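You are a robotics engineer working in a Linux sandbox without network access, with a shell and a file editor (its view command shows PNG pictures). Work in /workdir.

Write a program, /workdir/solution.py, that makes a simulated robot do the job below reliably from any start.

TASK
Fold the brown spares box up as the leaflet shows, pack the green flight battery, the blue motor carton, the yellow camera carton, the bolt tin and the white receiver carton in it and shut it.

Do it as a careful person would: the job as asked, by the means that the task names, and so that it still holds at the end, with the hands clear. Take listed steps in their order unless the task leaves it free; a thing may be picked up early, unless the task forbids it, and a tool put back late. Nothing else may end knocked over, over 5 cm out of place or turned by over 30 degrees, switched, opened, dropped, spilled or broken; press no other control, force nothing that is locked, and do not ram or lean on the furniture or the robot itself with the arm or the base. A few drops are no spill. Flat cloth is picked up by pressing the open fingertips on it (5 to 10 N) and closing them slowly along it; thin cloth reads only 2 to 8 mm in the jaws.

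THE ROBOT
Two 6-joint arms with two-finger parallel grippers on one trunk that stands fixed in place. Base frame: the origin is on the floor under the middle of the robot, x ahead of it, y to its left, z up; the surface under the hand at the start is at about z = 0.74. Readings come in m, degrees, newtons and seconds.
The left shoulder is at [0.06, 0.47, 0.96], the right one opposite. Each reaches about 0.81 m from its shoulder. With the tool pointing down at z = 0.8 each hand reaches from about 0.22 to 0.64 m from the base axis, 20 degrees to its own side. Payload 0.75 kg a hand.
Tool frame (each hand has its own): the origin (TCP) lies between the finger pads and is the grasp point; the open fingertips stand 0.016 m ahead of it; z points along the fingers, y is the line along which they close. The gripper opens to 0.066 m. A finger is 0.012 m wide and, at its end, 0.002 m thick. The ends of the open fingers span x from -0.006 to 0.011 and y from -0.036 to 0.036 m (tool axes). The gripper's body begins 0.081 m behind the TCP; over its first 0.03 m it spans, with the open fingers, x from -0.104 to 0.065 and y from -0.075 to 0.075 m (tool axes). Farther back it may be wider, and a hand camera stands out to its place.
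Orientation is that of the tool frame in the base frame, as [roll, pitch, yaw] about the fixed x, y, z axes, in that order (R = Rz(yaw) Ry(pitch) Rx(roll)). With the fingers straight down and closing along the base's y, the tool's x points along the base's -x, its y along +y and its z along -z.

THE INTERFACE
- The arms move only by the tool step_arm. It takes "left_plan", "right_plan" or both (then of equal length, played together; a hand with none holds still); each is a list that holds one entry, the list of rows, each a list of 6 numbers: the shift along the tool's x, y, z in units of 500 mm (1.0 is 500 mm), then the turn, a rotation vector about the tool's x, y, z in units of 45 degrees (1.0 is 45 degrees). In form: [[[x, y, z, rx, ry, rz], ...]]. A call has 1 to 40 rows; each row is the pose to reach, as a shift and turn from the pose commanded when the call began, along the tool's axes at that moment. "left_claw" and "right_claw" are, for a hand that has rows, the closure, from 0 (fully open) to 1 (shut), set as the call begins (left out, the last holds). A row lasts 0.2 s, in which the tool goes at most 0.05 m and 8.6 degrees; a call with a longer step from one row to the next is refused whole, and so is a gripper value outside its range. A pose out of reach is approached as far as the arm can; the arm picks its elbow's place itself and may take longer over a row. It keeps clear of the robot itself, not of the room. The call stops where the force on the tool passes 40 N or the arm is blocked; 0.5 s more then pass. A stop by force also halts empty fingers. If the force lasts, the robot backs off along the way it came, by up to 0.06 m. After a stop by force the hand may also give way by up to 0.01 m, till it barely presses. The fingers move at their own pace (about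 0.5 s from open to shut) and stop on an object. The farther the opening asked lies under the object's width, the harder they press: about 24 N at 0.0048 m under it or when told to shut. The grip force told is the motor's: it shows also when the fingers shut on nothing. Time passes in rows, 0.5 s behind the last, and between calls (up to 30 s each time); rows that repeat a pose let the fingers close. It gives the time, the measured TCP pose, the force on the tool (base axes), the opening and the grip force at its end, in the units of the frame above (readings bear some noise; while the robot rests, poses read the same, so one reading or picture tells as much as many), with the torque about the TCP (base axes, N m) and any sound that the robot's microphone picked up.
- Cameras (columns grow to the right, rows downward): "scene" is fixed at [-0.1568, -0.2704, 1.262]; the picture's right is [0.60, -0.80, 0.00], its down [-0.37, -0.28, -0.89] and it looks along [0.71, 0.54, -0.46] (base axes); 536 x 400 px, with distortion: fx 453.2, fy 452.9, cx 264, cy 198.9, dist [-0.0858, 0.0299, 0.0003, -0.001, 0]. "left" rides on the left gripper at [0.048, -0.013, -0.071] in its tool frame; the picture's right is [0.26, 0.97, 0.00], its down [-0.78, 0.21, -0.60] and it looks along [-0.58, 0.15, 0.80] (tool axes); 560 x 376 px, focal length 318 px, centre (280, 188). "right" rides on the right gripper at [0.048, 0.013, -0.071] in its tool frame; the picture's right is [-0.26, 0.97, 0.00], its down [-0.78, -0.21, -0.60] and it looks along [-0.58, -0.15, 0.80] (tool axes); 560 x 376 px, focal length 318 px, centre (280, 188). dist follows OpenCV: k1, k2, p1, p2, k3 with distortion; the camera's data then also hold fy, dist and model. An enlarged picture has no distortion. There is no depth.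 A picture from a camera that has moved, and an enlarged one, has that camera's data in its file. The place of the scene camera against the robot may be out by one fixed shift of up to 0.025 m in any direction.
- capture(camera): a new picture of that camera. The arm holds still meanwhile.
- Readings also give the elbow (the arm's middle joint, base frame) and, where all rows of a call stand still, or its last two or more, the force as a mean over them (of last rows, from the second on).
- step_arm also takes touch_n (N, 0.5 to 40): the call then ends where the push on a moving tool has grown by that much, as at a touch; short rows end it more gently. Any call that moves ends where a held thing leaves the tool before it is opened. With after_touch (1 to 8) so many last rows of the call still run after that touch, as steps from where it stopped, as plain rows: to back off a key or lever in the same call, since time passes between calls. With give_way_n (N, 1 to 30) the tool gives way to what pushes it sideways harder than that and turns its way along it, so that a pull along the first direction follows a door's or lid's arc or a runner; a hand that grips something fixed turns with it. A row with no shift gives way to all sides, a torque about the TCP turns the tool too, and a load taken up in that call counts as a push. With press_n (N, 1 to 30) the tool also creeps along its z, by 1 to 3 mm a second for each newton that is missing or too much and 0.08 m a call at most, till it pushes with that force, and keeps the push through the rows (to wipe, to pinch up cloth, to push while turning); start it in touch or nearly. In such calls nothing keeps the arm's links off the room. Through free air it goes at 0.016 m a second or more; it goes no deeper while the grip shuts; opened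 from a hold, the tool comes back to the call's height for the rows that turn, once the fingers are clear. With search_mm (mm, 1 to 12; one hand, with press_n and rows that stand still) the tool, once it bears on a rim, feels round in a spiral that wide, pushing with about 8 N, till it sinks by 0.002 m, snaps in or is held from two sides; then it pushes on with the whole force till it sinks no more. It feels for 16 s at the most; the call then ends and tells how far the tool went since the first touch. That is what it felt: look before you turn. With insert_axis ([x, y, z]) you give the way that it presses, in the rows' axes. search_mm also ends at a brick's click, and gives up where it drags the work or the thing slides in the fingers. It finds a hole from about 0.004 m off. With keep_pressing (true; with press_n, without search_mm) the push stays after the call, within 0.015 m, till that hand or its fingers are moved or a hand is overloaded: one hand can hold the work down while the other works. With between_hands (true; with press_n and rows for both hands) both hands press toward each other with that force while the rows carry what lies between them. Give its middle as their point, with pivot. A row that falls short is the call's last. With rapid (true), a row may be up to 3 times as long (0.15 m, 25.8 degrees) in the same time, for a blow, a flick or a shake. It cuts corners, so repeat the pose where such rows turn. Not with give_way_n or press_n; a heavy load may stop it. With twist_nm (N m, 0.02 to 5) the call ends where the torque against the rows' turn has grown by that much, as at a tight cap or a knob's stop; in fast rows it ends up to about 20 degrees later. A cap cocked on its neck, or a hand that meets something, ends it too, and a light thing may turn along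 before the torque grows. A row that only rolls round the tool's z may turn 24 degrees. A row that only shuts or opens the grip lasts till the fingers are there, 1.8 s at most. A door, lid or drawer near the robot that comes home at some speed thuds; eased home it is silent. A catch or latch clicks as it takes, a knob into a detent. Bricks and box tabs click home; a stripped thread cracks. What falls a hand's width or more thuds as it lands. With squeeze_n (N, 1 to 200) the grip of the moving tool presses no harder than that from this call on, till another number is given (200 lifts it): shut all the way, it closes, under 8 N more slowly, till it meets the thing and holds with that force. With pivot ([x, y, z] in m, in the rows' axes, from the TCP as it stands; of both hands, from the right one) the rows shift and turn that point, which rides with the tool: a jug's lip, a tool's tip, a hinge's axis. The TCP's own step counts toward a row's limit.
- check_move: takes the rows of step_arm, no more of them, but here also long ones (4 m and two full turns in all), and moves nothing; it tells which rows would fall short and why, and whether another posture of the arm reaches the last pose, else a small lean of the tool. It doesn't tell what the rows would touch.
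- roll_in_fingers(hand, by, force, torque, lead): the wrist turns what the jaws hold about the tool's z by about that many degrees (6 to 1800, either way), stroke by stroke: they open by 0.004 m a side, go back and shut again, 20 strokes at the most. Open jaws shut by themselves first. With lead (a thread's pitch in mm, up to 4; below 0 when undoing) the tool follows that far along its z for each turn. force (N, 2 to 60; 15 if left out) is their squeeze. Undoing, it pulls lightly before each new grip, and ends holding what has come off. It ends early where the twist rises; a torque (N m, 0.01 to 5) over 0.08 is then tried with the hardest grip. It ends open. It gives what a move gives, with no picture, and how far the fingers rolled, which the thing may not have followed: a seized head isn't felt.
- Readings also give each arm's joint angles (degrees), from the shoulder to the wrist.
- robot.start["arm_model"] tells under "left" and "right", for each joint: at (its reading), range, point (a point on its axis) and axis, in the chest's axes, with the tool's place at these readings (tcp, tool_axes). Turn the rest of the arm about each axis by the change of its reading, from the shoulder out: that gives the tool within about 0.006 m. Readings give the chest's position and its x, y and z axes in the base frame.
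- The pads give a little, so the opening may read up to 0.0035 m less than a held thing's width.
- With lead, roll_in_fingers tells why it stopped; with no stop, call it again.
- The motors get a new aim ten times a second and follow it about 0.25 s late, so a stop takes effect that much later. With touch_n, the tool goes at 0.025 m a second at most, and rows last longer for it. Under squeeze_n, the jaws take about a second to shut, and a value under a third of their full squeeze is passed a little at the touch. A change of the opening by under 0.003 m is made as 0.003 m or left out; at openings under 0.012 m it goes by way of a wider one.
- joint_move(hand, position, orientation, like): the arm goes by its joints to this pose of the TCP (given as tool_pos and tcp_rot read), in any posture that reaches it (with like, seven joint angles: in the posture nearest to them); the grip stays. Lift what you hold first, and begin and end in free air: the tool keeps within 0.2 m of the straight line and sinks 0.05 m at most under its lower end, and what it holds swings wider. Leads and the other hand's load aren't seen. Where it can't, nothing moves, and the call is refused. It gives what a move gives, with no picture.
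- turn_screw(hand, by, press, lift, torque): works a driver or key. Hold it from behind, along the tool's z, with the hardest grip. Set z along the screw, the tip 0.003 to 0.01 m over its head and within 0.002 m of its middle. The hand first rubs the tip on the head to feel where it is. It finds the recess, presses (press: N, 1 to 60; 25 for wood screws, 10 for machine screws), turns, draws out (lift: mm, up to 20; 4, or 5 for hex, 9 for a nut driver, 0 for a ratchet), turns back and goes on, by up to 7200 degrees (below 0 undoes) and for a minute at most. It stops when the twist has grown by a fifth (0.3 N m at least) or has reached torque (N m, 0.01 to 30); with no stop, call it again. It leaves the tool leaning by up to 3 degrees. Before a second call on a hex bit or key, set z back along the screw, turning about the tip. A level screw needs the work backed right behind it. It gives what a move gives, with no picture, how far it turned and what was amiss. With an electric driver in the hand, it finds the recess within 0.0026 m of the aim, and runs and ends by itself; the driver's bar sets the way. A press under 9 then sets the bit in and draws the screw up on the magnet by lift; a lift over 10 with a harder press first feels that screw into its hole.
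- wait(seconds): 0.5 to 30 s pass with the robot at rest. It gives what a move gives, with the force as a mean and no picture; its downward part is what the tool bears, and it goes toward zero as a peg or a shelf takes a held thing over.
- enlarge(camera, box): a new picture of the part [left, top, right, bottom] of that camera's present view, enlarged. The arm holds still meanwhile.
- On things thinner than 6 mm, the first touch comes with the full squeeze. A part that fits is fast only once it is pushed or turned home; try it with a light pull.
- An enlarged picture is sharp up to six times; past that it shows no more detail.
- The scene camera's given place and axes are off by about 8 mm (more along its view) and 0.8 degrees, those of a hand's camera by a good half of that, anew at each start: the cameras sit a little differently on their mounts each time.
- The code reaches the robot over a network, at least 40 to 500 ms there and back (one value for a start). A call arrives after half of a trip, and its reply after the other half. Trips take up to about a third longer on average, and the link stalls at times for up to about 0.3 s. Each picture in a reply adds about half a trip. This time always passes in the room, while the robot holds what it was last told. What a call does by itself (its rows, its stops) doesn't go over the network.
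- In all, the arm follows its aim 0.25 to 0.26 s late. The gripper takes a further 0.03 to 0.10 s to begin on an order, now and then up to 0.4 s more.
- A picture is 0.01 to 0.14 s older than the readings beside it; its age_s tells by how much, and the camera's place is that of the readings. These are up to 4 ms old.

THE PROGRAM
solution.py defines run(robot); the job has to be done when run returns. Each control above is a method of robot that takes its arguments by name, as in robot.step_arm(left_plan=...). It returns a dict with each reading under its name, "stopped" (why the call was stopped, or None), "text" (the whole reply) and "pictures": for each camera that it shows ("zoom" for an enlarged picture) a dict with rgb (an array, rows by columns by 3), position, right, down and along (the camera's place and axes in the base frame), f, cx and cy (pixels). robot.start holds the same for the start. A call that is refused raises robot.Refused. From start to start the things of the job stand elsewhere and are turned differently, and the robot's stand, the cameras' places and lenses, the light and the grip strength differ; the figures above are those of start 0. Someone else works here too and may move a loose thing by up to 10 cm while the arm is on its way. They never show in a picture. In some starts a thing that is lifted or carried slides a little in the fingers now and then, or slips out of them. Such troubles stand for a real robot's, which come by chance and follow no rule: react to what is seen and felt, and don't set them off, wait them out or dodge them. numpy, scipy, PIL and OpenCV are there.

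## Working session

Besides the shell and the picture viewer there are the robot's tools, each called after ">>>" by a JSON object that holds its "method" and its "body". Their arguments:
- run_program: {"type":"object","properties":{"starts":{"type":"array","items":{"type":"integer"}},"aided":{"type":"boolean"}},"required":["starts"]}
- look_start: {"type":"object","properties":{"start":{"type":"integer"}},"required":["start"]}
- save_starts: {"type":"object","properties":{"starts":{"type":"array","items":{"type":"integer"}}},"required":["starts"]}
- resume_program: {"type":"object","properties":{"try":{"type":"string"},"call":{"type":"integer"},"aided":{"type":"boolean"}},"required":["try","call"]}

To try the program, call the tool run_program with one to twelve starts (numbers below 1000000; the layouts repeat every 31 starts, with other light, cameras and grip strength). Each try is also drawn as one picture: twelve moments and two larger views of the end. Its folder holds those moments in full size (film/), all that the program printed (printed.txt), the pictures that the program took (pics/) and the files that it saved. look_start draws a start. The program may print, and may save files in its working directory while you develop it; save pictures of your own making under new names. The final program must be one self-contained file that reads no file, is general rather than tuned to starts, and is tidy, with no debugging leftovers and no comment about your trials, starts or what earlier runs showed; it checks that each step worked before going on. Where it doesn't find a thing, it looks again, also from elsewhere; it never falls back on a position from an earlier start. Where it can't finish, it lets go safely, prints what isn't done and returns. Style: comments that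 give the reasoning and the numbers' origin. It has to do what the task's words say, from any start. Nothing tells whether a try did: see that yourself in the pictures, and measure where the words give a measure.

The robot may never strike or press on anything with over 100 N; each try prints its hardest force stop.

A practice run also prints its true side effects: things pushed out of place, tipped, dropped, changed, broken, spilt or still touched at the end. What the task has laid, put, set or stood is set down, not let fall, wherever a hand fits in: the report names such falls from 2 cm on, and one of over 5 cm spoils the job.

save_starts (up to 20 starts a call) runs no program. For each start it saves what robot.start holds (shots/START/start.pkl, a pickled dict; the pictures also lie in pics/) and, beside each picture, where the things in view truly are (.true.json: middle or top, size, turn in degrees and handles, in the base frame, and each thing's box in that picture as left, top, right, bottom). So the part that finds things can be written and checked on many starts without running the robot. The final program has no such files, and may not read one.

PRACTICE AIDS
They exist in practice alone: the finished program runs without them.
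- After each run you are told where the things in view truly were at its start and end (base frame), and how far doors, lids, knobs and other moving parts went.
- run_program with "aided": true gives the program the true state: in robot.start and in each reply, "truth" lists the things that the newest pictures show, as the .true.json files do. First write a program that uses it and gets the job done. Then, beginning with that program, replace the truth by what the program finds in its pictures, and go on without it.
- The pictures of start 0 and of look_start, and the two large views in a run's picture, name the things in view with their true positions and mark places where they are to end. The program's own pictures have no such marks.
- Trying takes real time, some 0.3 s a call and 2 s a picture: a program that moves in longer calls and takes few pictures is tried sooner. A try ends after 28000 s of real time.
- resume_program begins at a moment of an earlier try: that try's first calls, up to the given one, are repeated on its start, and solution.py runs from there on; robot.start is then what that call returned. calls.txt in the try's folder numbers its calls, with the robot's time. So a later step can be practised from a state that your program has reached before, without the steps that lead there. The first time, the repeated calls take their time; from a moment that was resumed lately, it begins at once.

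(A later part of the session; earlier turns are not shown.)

```bash
cd /workdir; wc -l src/*.py; cat src/shut.py; cat src/main.py
```

```text
   284 src/arm.py
   237 src/bench.py
    56 src/blank.py
    74 src/box.py
   517 src/fold.py
   105 src/goods.py
   135 src/kin.py
    34 src/lens.py
    72 src/main.py
   161 src/pack.py
   168 src/see.py
    95 src/shut.py
    64 src/survey.py
   155 src/track.py
  2157 total
from pack import *
# ---------------------------------------------------------------- shutting

def with_lid(box, wall, lid, flap):
    return box.bent({"back wall": wall, "lid": lid, "lid flap": flap})


def lift_lid(bench):
    """No finger gets under the flat lid, so the flap is the handle with which the back wall is creased.
    The goods hold the floor down meanwhile. The lid's weight brings it back to about 25 degrees."""
    rig, arm, box = bench.rig, bench.rig.left, bench.box
    wall, lid = box.angle["back wall"], box.angle["lid"]

    def poses(flip, lean):
        def at(wall, lid, flap, reach=333):
            return holding(with_lid(box, wall, lid, flap), "lid flap", (0, reach), (0, -1), flip, lean)
        up = [at(*key) for key in ((15, 8, 78), (30, 10, 68), (45, 11, 60), (60, 12, 54), (75, 13, 50), (90, 16, 48))]
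        return [at(wall, lid, 84, 385), at(wall, lid, 84), *up, at(70, 10, 56), at(50, 7, 64), at(28, 4, 74), at(28, 4, 74, 385)]

    above, held, *turn, away = bench.best(arm, [(abs(a) / 4, poses(f, a), poses(f, a)) for f in (1, -1) for a in range(-30, 31, 10)],
                                          "take the flap", 30 * MM)[0]
    bench.travel(arm, above, 46 * MM)
    take_panel(rig, held)
    rig.move(arm, *turn, step=0.016)
    rig.grip(arm, 40 * MM, rows=2)
    rig.move(arm, away, step=0.02, rest=0)
    bench.box = with_lid(box, 25, 4, box.angle["lid flap"])


# The lid's slope, the flap's angle, and how far behind and before their crease the fingertips lie (mm).
# The flap's edge passes the front wall at a slope of 165, bent by 96 or more. The box slides away from
# the push, so the jaws go on closing there: an edge that has landed on the wall is then pushed off it.
TUCK = ((150, 70, 39, 35), (153, 82, 39, 35), (156, 94, 39, 34), (159, 104, 40, 34), (162, 109, 40, 33), (165, 115, 38, 33),
        (167, 120, 36, 31), (169, 120, 35, 27), (172, 114, 35, 19), (175, 104, 37, 9))


def close_lid(bench):
    """The rear fingertip hooks behind the lid's corner and sweeps it over. Then the jaws close on that
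    corner like a fork, which bends the flap in, and carry it down till the flap is behind the front wall."""
    rig, box = bench.rig, bench.box
    wall, lid = box.angle["back wall"], box.angle["lid"]

    def on_lid(wall, lid, along, flap=0):
        """The outer face 'along' mm beyond the flap's crease, as a stance at the front wall counts."""
        frame = with_lid(box, wall, lid, flap).frame("lid flap" if along > 0 else "lid")
        return apply(inv(box.crease("front wall")) @ frame, np.array([0, 315.5 + along, 0]) * MM)[::2] / MM

    def split(slope):
        """Back wall and lid for this slope of the lid. In new card the back wall's crease gives first."""
        now = min(wall + (slope - wall - lid) * (1 if lid < 20 else 0.6), 90)
        return now, slope - now

    sweep = []
    for slope in np.linspace(wall + lid, 95, 6) if wall + lid < 90 else [wall + lid]:
        roll = 12 * max(95 - slope, 0) / 70
        sweep.append((INNER, *on_lid(*split(slope), 0) + polar(22, roll - 90), roll, 66))
    sweep += [(INNER, *on_lid(*split(slope), -19), roll, 66)
              for slope, roll in ((110, 5), (120, 10), (130, 15), (140, 20), (147, 22)) if slope > wall + lid]
    sweep.append((INNER, *on_lid(*split(149), -40), 8, 66))
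    start = [(INNER, sweep[0][1] - 30, sweep[0][2] + 90, 12, 66), (INNER, sweep[0][1] - 22, sweep[0][2], 12, 66)]
    tuck = []
    for slope, flap, behind, before in TUCK:
        rear, front = on_lid(90, slope - 90, -behind), on_lid(90, slope - 90, before, flap)
        dx, dz = front - rear
        tuck.append((INNER, *rear, np.degrees(np.arctan2(dz, dx)), min(np.hypot(dx, dz), 66)))
    press = [(INNER, *on_lid(90, angle, -40), 3, 66) for angle in (85, 88, 90.5)]
    st = stance(bench, "front wall", start + sweep[::2] + tuck[::2] + press[-1:], most_lean=10)[0]
    if wall + lid > 168:  # the flap is in, and a push is all that is left
        bench.travel(st.arm, shifted(st.at(*press[0]), Z * 0.04), OPEN)
    else:
        bench.travel(st.arm, st.at(*start[0]), OPEN)
        st.go(rig, start[1], 0.02)
        for key in sweep + tuck:
            st.go(rig, key, 0.004 if key in tuck else 0.01, width=key[4] * MM, squeeze_n=14, rest=0, loaded=True)
            if np.linalg.norm(st.where(INNER) - key[1:3]) > 11:
                raise Trouble("the lid has caught on something")
    for key in press:
        st.go(rig, key, 0.004, width=OPEN, squeeze_n=200)
        if st.lag(key) > 4:
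            break
    rig.move(st.arm, shifted(st.arm.goal, Z * 0.02), shifted(st.arm.goal, Z * 0.12), step=0.015)
    bench.box = with_lid(box, 89, 90, 88).bent({"left lid wing": 88, "right lid wing": 88})


def shut(bench):
    """Raise the lid and close it. A lid whose flap has not caught springs up, to about 45 degrees at both creases."""
    def slope():
        states = [{"back wall": wall, "lid": lid, "lid flap": flap} for wall, lid, flap in ((0, 0, 66), (25, 0, 66), (45, 45, 66))]
        angle = bench.track((0, 60, 60), {"back wall": (0, 92), "lid": (-3, 93)}, spread=(0.55, 0.15, 0), or_else=states)
        return angle["back wall"] + angle["lid"]

    def go():
        (lift_lid if bench.box.angle["back wall"] < 14 else close_lid)(bench)

    bench.until(lambda: slope() > 176, go, "shut the lid", 7)
from shut import *
# ---------------------------------------------------------------- the job

def fold_sides(bench):
    """The side that the hand reaches better comes first; it is then the handle to bring the other within reach."""
    def rating(name):
        try:
            st, score = stance(bench, name, ROCKING, (0, 25, -25))
        except Trouble:
            return -np.inf
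        # The outer fingertip has to sink below the card. Before x = 0.26 it may meet the robot's own stand.
        return score - max(0.26 - apply(st.at(INNER, -8, 0, 0, 66), st.tip(OUTER, 66))[0], 0) / (1.5 * MM)

    first, second = sorted(("left side", "right side"), key=rating, reverse=True)
    try:
        crease(bench, first)
    except Trouble:
        first, second = second, first
        crease(bench, first)
    slide(bench, first, 0.33, [(-70, -235), (0, -235), (70, -235), (-165, 0), (165, 0)], second)
    crease(bench, second)


def fold_front(bench):
    for name in ("left front ear", "right front ear"):
        fold_ear(bench, name)
    crease(bench, "wall top")
    lock_front(bench)


def fold_back(bench):
    for name in ("left back ear", "right back ear"):
        fold_ear(bench, name)
    unpin(bench)


def fold_lid(bench):
    """Wings and flap can be creased only while the lid lies flat on the table."""
    for name in ("right lid wing", "left lid wing", "lid flap"):
        slide(bench, "front wall", 0.42, [(-60, -140), (60, -140), (-155, 245), (155, 245), (0, 385)], name)
        crease(bench, name)
    soften_back(bench)


STEPS = (("find the box and the goods", survey), ("fold the sides up", fold_sides), ("fold and lock the front wall", fold_front),
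         ("turn the back ears in", fold_back), ("crease the lid's wings, its flap and the back wall", fold_lid), ("pack the goods", pack),
         ("shut the box", shut))


def leave(bench):
    """Both hands let go and go back to where they are clear of everything."""
    for arm in bench.rig.arms:
        try:
            if bench.is_low(arm):
                bench.withdraw(arm)
            if bench.box:
                bench.travel(arm, PARK)
        except Trouble as trouble:
            print(f"the {arm.side} hand stays where it is: {trouble}")


def run(robot):
    bench = Bench(Rig(robot))
    for i, (_, step) in enumerate(STEPS):
        try:
            step(bench)
        except Trouble as trouble:
            print(f"Gave up: {trouble}. Not done: {'; '.join(what for what, _ in STEPS[i:])}.")
            break
    else:
        print("The box is folded, packed and shut.")
    leave(bench)
```

```bash
cd /workdir; cat src/fold.py
```

```text
from survey import *
# ---------------------------------------------------------------- creasing

INNER, MIDDLE, OUTER = -1, 0, 1


class Stance:
    """A hand that works across a crease: the jaws close at right angles to it.

    Places are in mm from the crease: x outward, z up. 'roll' tips the hand's top inward, about
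    the crease. Free choices, made for the arm's sake: which finger is the outer one ('flip'),
    a lean about the line along which the jaws close, and the place along the crease."""

    def __init__(self, arm, frame, flip=1, lean=0, along=0):
        self.arm, self.frame, self.flip, self.lean, self.along = arm, frame, flip, lean, along

    def tip(self, which, width):
        """The lowest point of that fingertip; its edge is 10 mm wide."""
        return finger(which * self.flip, width * MM) + X * 5 * MM * np.clip(-self.lean / 5, -1, 1)

    def at(self, which, x, z, roll, width):
        R = self.frame[:3, :3] @ spin(1, -np.radians(roll))
        R = tool(np.zeros(3), np.zeros(3), -R[:, 2], self.flip * R[:, 0])[:3, :3] @ spin(1, np.radians(self.lean))
        return pose(R, apply(self.frame, np.array([x, self.along, z]) * MM) - R @ self.tip(which, width))

    def where(self, which):
        """x and z of a fingertip, as the readings have it."""
        return apply(inv(self.frame) @ self.arm.now, self.tip(which, self.arm.width / MM))[::2] / MM

    def go(self, rig, key, step=0.012, **options):
        for _ in range(2):
            try:
                return rig.move(self.arm, self.at(*key), step=step, about=self.tip(key[0], key[4]), **options)
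            except Slipped:  # card that slides on a finger ends the call early
                continue

    def lag(self, key):
        """How far (mm) the fingertip has stayed above its aim."""
        return self.where(key[0])[1] - key[2]


def stance(bench, name, keys, places=(0,), most_lean=30):
    """The left hand's best stance at this crease for these poses, and how good it is."""
    options = [Stance(bench.rig.left, bench.box.crease(name), flip, lean, along) for flip in (1, -1)
               for lean in range(-most_lean, most_lean + 1, 10) for along in places]
    return bench.best(bench.rig.left, [(abs(s.lean) / 2 + abs(s.along) / 8, [s.at(*key) for key in keys], s) for s in options],
                      f"work at the {name}")


def polar(r, angle, out=0.0):
    """The point r mm up a panel that stands at this angle, 'out' mm off its outer side."""
    a = np.radians(angle)
    return r * np.cos(a) + out * np.sin(a), r * np.sin(a) - out * np.cos(a)


def sprung(angle):
    """Where a crease comes to rest after it was bent this far (measured on this card)."""
    return 0.6 * (angle - 13)


PRESS = 17  # N on the fingertip that holds the blank down


def bear(rig, st, which, x, z, roll, width, force=PRESS):
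    """Set one fingertip down at x, z and press with it. Returns where the readings have it."""
    arm, tip = st.arm, st.tip(which, width)
    arm.press, arm.drag = 0, np.zeros(3)
    path = rig.trace(arm, [st.at(which, x, z + rise, roll, width) for rise in (7, 0)], 0.005, tip)
    rig.play({arm: path}, loaded=True, rest=0)
    arm.press, arm.press_at = force, tip
    rig.play({arm: [arm.aim]}, loaded=True, rest=0)
    return st.where(which)


class Rocker:
    """A hand whose inner fingertip pins the blank beside a crease while the hand rolls about that
    tip and the jaws move. Both jaws move alike, so the hand has to go along with them."""

    def __init__(self, bench, st, back, wide, height):
        self.rig, self.st, self.arm, self.roll = bench.rig, st, st.arm, 0.0
        rig = self.rig
        bench.travel(st.arm, st.at(INNER, -back, height + 40, 0, wide), OPEN)
        rig.move(st.arm, st.at(INNER, -back, height + 18, 0, wide), st.at(INNER, -back, height + 8, 0, wide),
                 step=0.015, width=wide * MM, squeeze_n=200)
        x, z = -back - 0.7 * (st.where(INNER)[0] + back), 0.0
        if height < 3:
            # The outer tip has to graze the table, which may end before the panel does. So both
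            # tips feel the card, and the hand rolls till the outer one is the card's 3 mm lower.
            outer = bear(rig, st, OUTER, x + 0.6 * wide, 0, -4, wide, 8)[1]
            st.arm.press = 0
            st.go(rig, (OUTER, x + 0.6 * wide, 8, 0, wide), loaded=True, rest=0)
            st.go(rig, (INNER, x, 8, 0, wide), loaded=True, rest=0)
            z = bear(rig, st, INNER, x, 0, 2, wide, 8)[1]
            self.roll = np.degrees((outer - 2.9 - z) / wide)
        self.x, self.z = bear(rig, st, INNER, x, z, self.roll, wide)

    @property
    def width(self):
        return self.arm.width / MM

    def to(self, roll, width, shut=0.0, squeeze=7, pace=3.5, press=PRESS):
        """Roll while the jaws go to 'width'; they are told to shut by 'shut' mm more. Under 8 N
        they close 2.8 mm in a row, and they open faster than the arm can follow."""
        st, arm = self.st, self.arm
        for _ in range(2):
            n = int(max(abs(roll - self.roll) / pace, (self.width - width) / 2.8)) + 1
            path = [arm.aim]
            for k in range(1, n + 1):
                w = width if width > self.width else self.width + (width - self.width) * k / n
                path.append(arm.solve(st.at(INNER, self.x, self.z, self.roll + (roll - self.roll) * k / n, w), path[-1]))
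                if path[-1] is None:
                    raise Trouble(f"the {arm.side} hand cannot roll there")
            arm.press, arm.press_at = press, st.tip(INNER, width)
            # While the jaws squeeze, a pull inward moves their load from the pinning finger to the outer one.
            arm.drag = -st.frame[:3, 0] * (0.33 if shut else 0)
            try:
                self.rig.play({arm: path[1:]}, {arm: (width - shut) * MM}, loaded=True, rest=0, squeeze_n=squeeze)
                self.roll = roll
                break
            except Slipped:  # the panel's edge has begun to slide on the finger, as it has to
                x, z = st.where(OUTER) - st.where(INNER)
                self.roll = np.degrees(np.arctan2(z, x))

    def leave(self):
        """Ease off and open in steps: a rolled hand that opens at once rams its lower fingertip into
        the table. The blank stays pinned until the panel has sprung back. A tip that has slid into
        the crease would lift the blank, unless the hand rolls upright first."""
        self.to(self.roll, min(self.width + 3, 66), squeeze=200, press=7)
        for _ in range(6):
            width = min(self.width + 8 / np.sin(np.radians(max(self.roll, 20))), 66)
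            self.to(self.roll, width, squeeze=200, press=7)
            if width > 58:
                break
        self.to(15, 66, squeeze=200, pace=6, press=7)
        self.arm.press = 0
        back = self.arm.goal @ pose(p=-Z * 0.025)
        self.rig.move(self.arm, back, shifted(back, Z * 0.04), step=0.015, rest=0)


def carried(length, back, up, roll):
    """The opening at this roll if the panel's edge sticks to the outer finger 'up' mm above the tip."""
    a = np.radians(roll)
    along, across = back * np.cos(a), back * np.sin(a) + up
    return along + np.sqrt(max(length ** 2 - across ** 2, 0))


def peel(bench, st, length, back):
    """Raise a flat panel: the outer fingertip grips its 3 mm cut edge and carries it round."""
    hand = Rocker(bench, st, back, min(back + length + 7, 66), 0)
    level = hand.roll
    hand.to(level, back + length, 8, 11)
    hand.to(level + 4, hand.width, 8, 11, pace=1)
    hand.to(20, hand.width - 1, 7, 11)
    hand.to(42, hand.width - 3.5, 5, 9, press=PRESS + 3)
    hand.leave()
    return 48


def bend(bench, st, length, angle, limit):
    """Take a low panel on: it is carried by its edge, since that slides on the finger only when
    50 degrees steeper than the hand's roll. If it gets steep enough so, the closing jaws push it
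    round the crease. Returns the angle that it aimed at."""
    edge, height = polar(length, angle, 1.5)
    back = 61.5 - edge
    hand = Rocker(bench, st, back, 66, height)
    hand.to(0, back + edge - 2, 6)
    short = back + edge - hand.width
    for roll, press in ((22, PRESS), (44, PRESS + 3)):  # the steeper panel takes more of the load off the pin
        hand.to(roll, max(carried(length, back, height - 3, roll) - short, hand.width - 10), 2, press=press)
    most = 44 + np.degrees(np.arcsin(min((0.7 * back + height - 3) / length, 1)))
    if most > 86:
        most = min(limit, 128)
        width = back * np.sin(np.radians(most - 5)) / np.sin(np.radians(most - 49))
        while hand.width > width + 2:
            before, step = hand.width, min(12, hand.width - width)
            hand.to(44, before - step)
            if hand.width > before - 0.4 * step:
                break
    hand.leave()
    return most


def take_panel(rig, T, squeeze=200):
    """The left hand goes the last bit to a panel and shuts on it."""
    rig.move(rig.left, T, step=0.015, rest=0)
    rig.grip(rig.left, 0, rows=4, squeeze_n=squeeze)
    if not 1 * MM < rig.left.width < 14 * MM:
        raise Trouble("the card is not between the jaws")


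def fold_over(bench, name, length, most):
    """Take a standing panel by its faces and turn it about its crease. The hand can follow it to
    135 degrees; from there the upper fingertip presses it on."""
    rig, arm, angle = bench.rig, bench.rig.left, bench.box.angle[name]
    start, rest = max(angle, 78), sprung(most) + 3
    askew = np.radians(start - angle)

    def held(a, r=length - 11):
        return MIDDLE, *polar(r, a), a - 90, 3

    def pushed(a):
        """Askew between the jaws, the panel holds them a little open."""
        return OUTER, *polar(length - 11, a, 1.5), 45, 3 + 11 * np.sin(np.radians(a - 140))

    st = stance(bench, name, [held(start, length + 35), held(start), held(110), held(135)], (0, 25, -25))[0]
    bench.travel(arm, st.at(*held(start, length + 35)), (24 + 2 * length * np.sin(askew)) * MM)
    take_panel(rig, st.at(*held(start, length * np.cos(askew) - 11)))
    rig.move(arm, *[st.at(*held(a)) for a in np.linspace(start, min(most, 135), 7)], step=0.014)
    if most > 137:
        # At 137 degrees the roots of a side's ears meet the floor; each degree more takes 2 N.
        # The jaws keep a light grip, or the box would slide away from under the fingertip.
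        for a, force in ((144, 11), (148, 17), (152, 22), (155, 26)) if "side" in name else ((152, 5), (most, 11)):
            arm.press, arm.press_at, arm.drag = force, st.tip(OUTER, 6), -st.frame[:3, 0] * 0.15
            st.go(rig, pushed(a), 0.005, squeeze_n=11, loaded=True)
            if np.linalg.norm(arm.force) > 28:  # the robot stops at 40 N
                break
        arm.press = 0
        st.go(rig, held(135), 0.005, squeeze_n=200, loaded=True)
    rig.move(arm, *[st.at(*held(a)) for a in np.linspace(min(most, 135), rest, 5)], step=0.014)
    rig.grip(arm, 24 * MM, rows=1)
    st.go(rig, held(rest, length + 35), 0.02, rest=0)
    return most


# For each kind of panel: its length and the pin's place behind the crease for the first lift (mm), the
# angle at which it has to rest at the least, and how far it is bent for that. The sides must stand
# upright, or their ears prop the inner wall; so must the wings, or they land on the sides. The flap
# is left short: its spring holds the lid shut.
CREASING = {"side": (51.5, 8, 77, 150), "wing": (43, 8, 85, 168), "flap": (44, 8, 57, 117), "top": (57.3, 3.5, 30, 85)}
ROCKING = [(INNER, -10, 0, 0, 66), (INNER, -10, 0, 44, 50), (INNER, -30, 0, 0, 66), (INNER, -30, 0, 44, 25), (INNER, -20, 80, 0, 66)]


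def crease(bench, name):
    """Card springs back by almost half, and the jaws span little more than a panel, so the panel
    is taken up in three or four goes, with a look after each."""
    length, back, least, most = CREASING[name.split()[-1]]
    point = apply(PANELS[name].crease, -X * 0.03) / MM

    def stands():
        return bench.track(point, {name: (0, 93)})[name] >= least

    def go():
        nonlocal most
        angle = bench.box.angle[name]
        if angle > 52:
            reached = fold_over(bench, name, length, most)
            most += 5
        else:
            st = stance(bench, name, ROCKING, (0, 25, -25))[0]
            reached = peel(bench, st, length, back) if angle < 8 else bend(bench, st, length, angle, most)
        bench.box = bench.box.bent({name: sprung(reached)})

    bench.track(point)
    bench.until(stands, go, f"fold the {name} up", 10)


# ---------------------------------------------------------------- moving the box

def berth(bench, y, extra, name):
    """A way to the best place for the box; none if it is well where it is. Near x = 0.42, with the
    lid to the right, the left arm reaches every crease. 'extra' are points (mm) where the fingers will
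    need room. Where the table is crowded, the crease that comes next, 'name', goes first: the hand
    has to pin it on the table and within 0.52 m of the shoulder, also when rolled inward."""
    box, ground = bench.box, bench.ground
    skin = np.vstack(Box(np.eye(4), box.angle).slabs())[::2]
    needed = np.vstack([skin, np.pad(extra, ((0, 0), (0, 1))) * MM])
    now = np.r_[box.place[:2, 3], np.degrees(heading_of(box.place)) % 360]

    def place(p):
        return on_table(p[0], p[1], np.radians(p[2]), box.place[2, 3])

    def crowding(p, points):
        points = apply(place(p), points)
        return max(0.012 - min(ground.at(ground.to_things, points).min(), points[:, 0].min() - 0.13), 0) / MM

    def cost(p):
        work = apply(place(p) @ PANELS[name].crease, np.outer([-0.008, -0.12], X))[:, :2]
        far = np.linalg.norm(work - bench.rig.left.chain.shoulder[:2], axis=1).max() - 0.52
        misses = np.r_[(p - [0.42, y, 178]) / [0.015, 0.07, 7], max(far, 0) / 0.02, max(ground.EDGE + 0.005 - work[0, 0], 0) / 0.005]
        return np.sum(misses ** 2) + crowding(p, needed) / 3

    goal = min((np.array([x, v, a]) for x in np.arange(0.39, 0.48, 0.01) for v in np.arange(0.1, 0.47, 0.01)
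                for a in range(158, 191, 4)), key=cost)
    if cost(now) < cost(goal) + 0.8:
        return []
    t = np.linspace(0, 1, 17)[:, None]
    ways = [(np.hypot(dx, dy) * 50 + abs(goal[2] + turn - now[2]) / 30, now + t * (goal + [0, 0, turn] - now) + np.sin(np.pi * t) * [dx, dy, 0])
            for dx in np.arange(-0.12, 0.1, 0.03) for dy in np.arange(-0.09, 0.1, 0.03) for turn in (-360, 0, 360)]
    return [place(p) for p in min(ways, key=lambda way: way[0] + sum(crowding(p, skin) for p in way[1]) / 4)[1]]


def wall_grips(bench, name):
    """Grips from above on a standing wall: (cost, pose in the box's axes)."""
    frame = inv(bench.box.place) @ bench.box.crease(name)
    return [(abs(lean) / 4, Stance(bench.rig.left, frame, flip, lean).at(MIDDLE, -3.2 if name == "front wall" else 1, 16, 0, 30))
            for flip in (1, -1) for lean in range(-40, 41, 10)]


def carry_by_wall(bench, poses):
    """Take the wall at the first pose, go through the others and let go."""
    rig, arm = bench.rig, bench.rig.left
    bench.travel(arm, shifted(poses[0], Z * 0.06), 36 * MM)
    take_panel(rig, poses[0])
    rig.move(arm, *poses[1:], step=0.014)
    rig.grip(arm, 30 * MM, rows=2)
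    rig.move(arm, shifted(poses[-1], Z * 0.06), step=0.02, rest=0)


def slide(bench, wall, *needs):
    """Slide the box to its berth by a standing wall, with a new grip where the wrist runs out."""
    def go():
        way = berth(bench, *needs)
        for end in (17, 12, 8, 4):
            options = [(cost, [shifted(way[0] @ G, Z * 0.06)] + [B @ G for B in way[:end]], G) for cost, G in wall_grips(bench, wall)]
            if max(ease(bench.rig.left, poses) for _, poses, _ in options) > 0:
                break
        G = bench.best(bench.rig.left, options, f"take the {wall}", 30 * MM)[0]
        carry_by_wall(bench, [B @ G for B in way[:end]])
        bench.box = Box(way[end - 1], bench.box.angle)

    def there():
        bench.track((0, 30, 0), {wall: (60, 93)} if "side" in wall else None)
        return not berth(bench, *needs)

    if berth(bench, *needs):
        bench.until(there, go, "slide the box within reach", 5)


def soften_back(bench):
    """A new crease resists most over its first 30 degrees, more than the goods weigh: the lid would lift the
    packed box instead. So the empty box is tipped over the back wall's crease once, with the lid on the
    table. From 50 degrees, the lid's own weight lays it flat again."""
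    tipped = False

    def go():
        nonlocal tipped
        way = [shifted(bench.box.place @ PANELS["back wall"].folded(-a), Z * min(a / 4, 3) * MM) for a in (0, 12, 25, 38, 50, 38, 25, 12, 0)]
        options = [(cost, [shifted(way[0] @ G, Z * 0.06)] + [B @ G for B in way], G) for cost, G in wall_grips(bench, "front wall")]
        G = bench.best(bench.rig.left, options, "take the front wall", 30 * MM)[0]
        carry_by_wall(bench, [B @ G for B in way])
        tipped = True

    bench.until(lambda: bench.track((0, 60, 0), {"back wall": (0, 21)}) and tipped, go, "crease the back wall")


def pin(bench):
    """The right hand holds the lid down with both open fingertips, so that the blank cannot slide."""
    rig, arm = bench.rig, bench.rig.right
    if arm.pinning:
        return
    bench.make_room(arm, apply(bench.box.place, Y * 0.29))
    options = []
    for x, y in ((0, 335), (0, 295), (0, 255), (40, 335), (-40, 335)):
        point = apply(bench.box.place, np.array([x, y, 2]) * MM)
        out = unit((point - arm.chain.shoulder) * [1, 1, 0])
        for lean in range(0, 51, 10):
            for flip in (1, -1):
                T = tool(TIP + X * 5 * MM * flip * (lean > 0), point, rot(np.cross(out, Z), lean) @ -Z, flip * np.cross(Z, out))
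                options.append((lean / 5 + (335 - y + abs(x)) / 20, [shifted(T, Z * 0.06), T], T))
    T = bench.best(arm, options, "hold the lid down")[0]
    bench.travel(arm, shifted(T, Z * 0.06), OPEN)
    rig.move(arm, shifted(T, Z * 0.01), step=0.02, rest=0)
    rig.move(arm, T, step=0.005, rest=0)
    arm.press, arm.press_at, arm.drag, arm.pinning = 14, TIP, np.zeros(3), True
    rig.play({arm: [arm.aim]}, loaded=True)


def unpin(bench):
    arm = bench.rig.right
    if arm.pinning:
        arm.press, arm.pinning = 0, False
        bench.rig.move(arm, shifted(arm.goal, Z * 0.01), shifted(arm.goal, Z * 0.06), step=0.015, loaded=True)
    bench.travel(arm, PARK)


# ---------------------------------------------------------------- ears and walls

def holding(box, name, point, toward, flip, lean):
    """The tool pose that pinches this point of a panel (mm on the flat blank), with the fingers
    pointing 'toward' along the panel and leaning in its plane."""
    along = spin(2, np.radians(lean)) @ np.r_[toward, 0.0]
    return box.frame(name) @ tool(TIP, np.r_[np.array(point) * MM, CARD / 2], along, flip * Z)


def fold_ear(bench, name):
    """Turn an ear so far that it rests square. While the sides are loose a push only bends them, so
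    the jaws take a front ear. A back ear is pushed with shut fingers, which get it nearer to the side:
    it runs 18 degrees ahead of them. Left short of square, it would jam the back wall."""
    rig, arm, side = bench.rig, bench.rig.left, PANELS[name].parent
    sx, sy = np.sign(PANELS[name].crease[:2, 3])
    ahead, most, least = (0, 160, 58) if "front" in name else (18, 180, 86)

    def look():
        # Seen from the box's middle, an ear that is not in stands out against the table.
        return bench.track((sx * 80, sy * 80, 0), {side: (70, 93), name: (-18, 90)}, (-0.35 * sx, 0, 0))[name] > least

    def go():
        nonlocal least
        least -= 2  # an ear that will go no farther has to do
        pin(bench)
        look()
        box = bench.box
        start, wall, rest = box.angle[name] - 1.8 * ahead, (box.angle[side] + 88) / 2, sprung(most) - 1.8 * ahead

        def poses(flip, lean):
            def at(ear, height=130):
                return holding(box.bent({name: ear, side: wall}), name, (sx * height, sy * 128), (-sx, 0), flip, lean)
            return ([at(start, 180)] + [at(a) for a in np.linspace(start, most - ahead, 12)]
                    + [at(a) for a in np.linspace(most - ahead, rest, 6)] + [at(rest, 180)])

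        above, held, *turn, away = bench.best(arm, [(abs(a) / 3, poses(f, a), poses(f, a)) for f in (1, -1) for a in range(-30, 31, 10)],
                                              f"turn the {name}", 30 * MM)[0]
        bench.travel(arm, above, 0 if ahead else 30 * MM)
        if ahead:
            rig.move(arm, held, *turn, away, step=0.016)
        else:
            take_panel(rig, held, 10)
            rig.move(arm, *turn, step=0.016)
            rig.grip(arm, 24 * MM, rows=1, squeeze_n=200)
            rig.move(arm, away, step=0.02, rest=0)
        bench.box = box.bent({name: min(sprung(most), 86)})

    bench.until(look, go, f"turn the {name} in", 4)


def raise_front(bench):
    """Crease the front wall and its top with the inner wall as a handle; a push would only lift the blank.
    The top has two creases 6 mm apart, and the tabs reach their slots only if the outer one has been
    bent square. So the second grip is on the strip between them, and the hand pushes along the front
    wall as it turns; both put more of the load on that crease."""
    rig, arm, box = bench.rig, bench.rig.left, bench.box
    front, top = max(box.angle["front wall"], 0), box.angle["wall top"]
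    start = max(top, min(top + 22, 65 - front))

    def poses(flip, lean):
        def at(front, top, reach=147.5):
            return holding(box.bent({"front wall": front, "wall top": top}), "inner wall", (0, -reach), (0, 1), flip, lean)
        return ([at(front, start, 235), at(front, start, 184)],
                [shifted(at(a, max(top, front + start - a), 184), -Z * 2 * MM) for a in np.linspace(front, 68, 6)] + [at(30, top, 184)],
                [at(30, top + 3)],
                [at(a, b) for a, b, _ in dip],
                [at(5, 104), at(11, 76), at(40, 70), at(66, 62), at(92, 56), at(68, 66), at(44, 76)],
                [at(44, 76, 225)])

    dip = (44, 45, 18), (45, 72, 18), (44, 97, 16), (25, 117, 13), (6, 133, 11)  # front wall, top, newtons
    options = [(abs(a) / 4, poses(f, a)) for f in (1, -1) for a in range(-30, 31, 10)]
    (above, held), lift, deeper, turn, carry, away = bench.best(arm, [(cost, sum(way, []), way) for cost, way in options],
                                                                "take the inner wall", 30 * MM)[0]
    bench.travel(arm, above, 58 * MM)
    take_panel(rig, held)
    rig.move(arm, *lift, step=0.014)
    rig.grip(arm, 44 * MM, rows=2)
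    take_panel(rig, *deeper)
    for T, (a, _, force) in zip(turn, dip):
        arm.press, arm.press_at, arm.drag = force * np.sin(np.radians(a)), TIP, box.place[:3, 1] / np.tan(np.radians(a))
        rig.move(arm, T, step=0.014, loaded=True)
    arm.press = 0
    rig.move(arm, *carry, step=0.014, loaded=True)
    rig.grip(arm, 36 * MM, rows=1)
    rig.move(arm, *away, step=0.02, rest=0)
    bench.box = box.bent({"front wall": 42, "wall top": 76})


LOCKED = {"front wall": 89.5, "wall top": 85, "inner wall": 95, "left side": 89, "right side": 89,
          "left front ear": 90, "right front ear": 90}


def roll_over(bench):
    """The open jaws push the front wall upright and sink over it like a fork, with the inner fingertip
    on the inner wall's arc. For the last 20 degrees the tabs scrape along the floor, which takes the
    jaws' whole force at the wall's very edge. True if the tabs were heard to click into their slots."""
    rig = bench.rig
    fork = [(OUTER, *key) for key in ((-1, 36, -38, 48), (0.5, 33.5, -33, 47), (0.5, 31.5, -28, 46), (1, 29.5, -25, 45.5), (1, 28, -22, 45),
                                      (1.5, 25, -16, 42), (1.5, 22, -10, 39), (1.5, 18, -4, 35), (1.5, 12, 0, 30), (1.5, 4, 3, 27))]
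    start = (OUTER, 95, 36, -38, 48)
    st = stance(bench, "front wall", [start] + fork[::3], most_lean=10)[0]
    bench.travel(st.arm, shifted(st.at(*start), Z * 0.04), 48 * MM)
    st.go(rig, start, 0.015, rest=0, squeeze_n=200)
    for key in fork:
        st.go(rig, key, 0.008 if key is fork[0] else 0.004, width=key[4] * MM, loaded=True)
        for roll in (-5, 0) * 4:  # rocking lets the ears slide back to the front wall
            if st.lag(key) < 4:
                break
            st.go(rig, (*key[:3], key[3] + roll, key[4]), 0.004, loaded=True)
    rig.text = ""
    for _ in range(4):
        for roll in (0, -6, 4):
            st.go(rig, (OUTER, 1.5, 3.5, roll, max(st.arm.width / MM - 8, 9)), 0.004, width=0, loaded=True)
        if st.arm.width < 10 * MM:
            st.go(rig, (OUTER, 3, 3.5, 0, 13), 0.004, width=13 * MM, loaded=True, rest=3)
        if "click" in rig.text:
            break
    rig.grip(st.arm, 30 * MM if "click" in rig.text else OPEN, rows=2)
    st.go(rig, (MIDDLE, -3, 90, 0, 30), 0.015)
    return "click" in rig.text


def lock_front(bench):
    """Raise the front wall and roll its inner wall over. It is locked if the tabs have clicked and
    the wall, which would spring back to about 50 degrees, stands upright by itself."""
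    clicked = False

    def look():
        states = [{"front wall": 50, "wall top": 70, "inner wall": 30}, LOCKED]
        return bench.track((0, -70, 0), {"front wall": (0, 100), "wall top": (20, 110)}, or_else=() if clicked else states)["front wall"]

    def go():
        nonlocal clicked
        pin(bench)
        if bench.box.angle["front wall"] < 28:
            raise_front(bench)
            bench.track((0, -70, 0), {"front wall": (0, 100), "wall top": (30, 110)})
        clicked |= roll_over(bench)
        bench.box = bench.box.bent(LOCKED)

    bench.until(lambda: look() > 80 and clicked, go, "lock the front wall", 5)
    bench.box = bench.box.bent(LOCKED)
```

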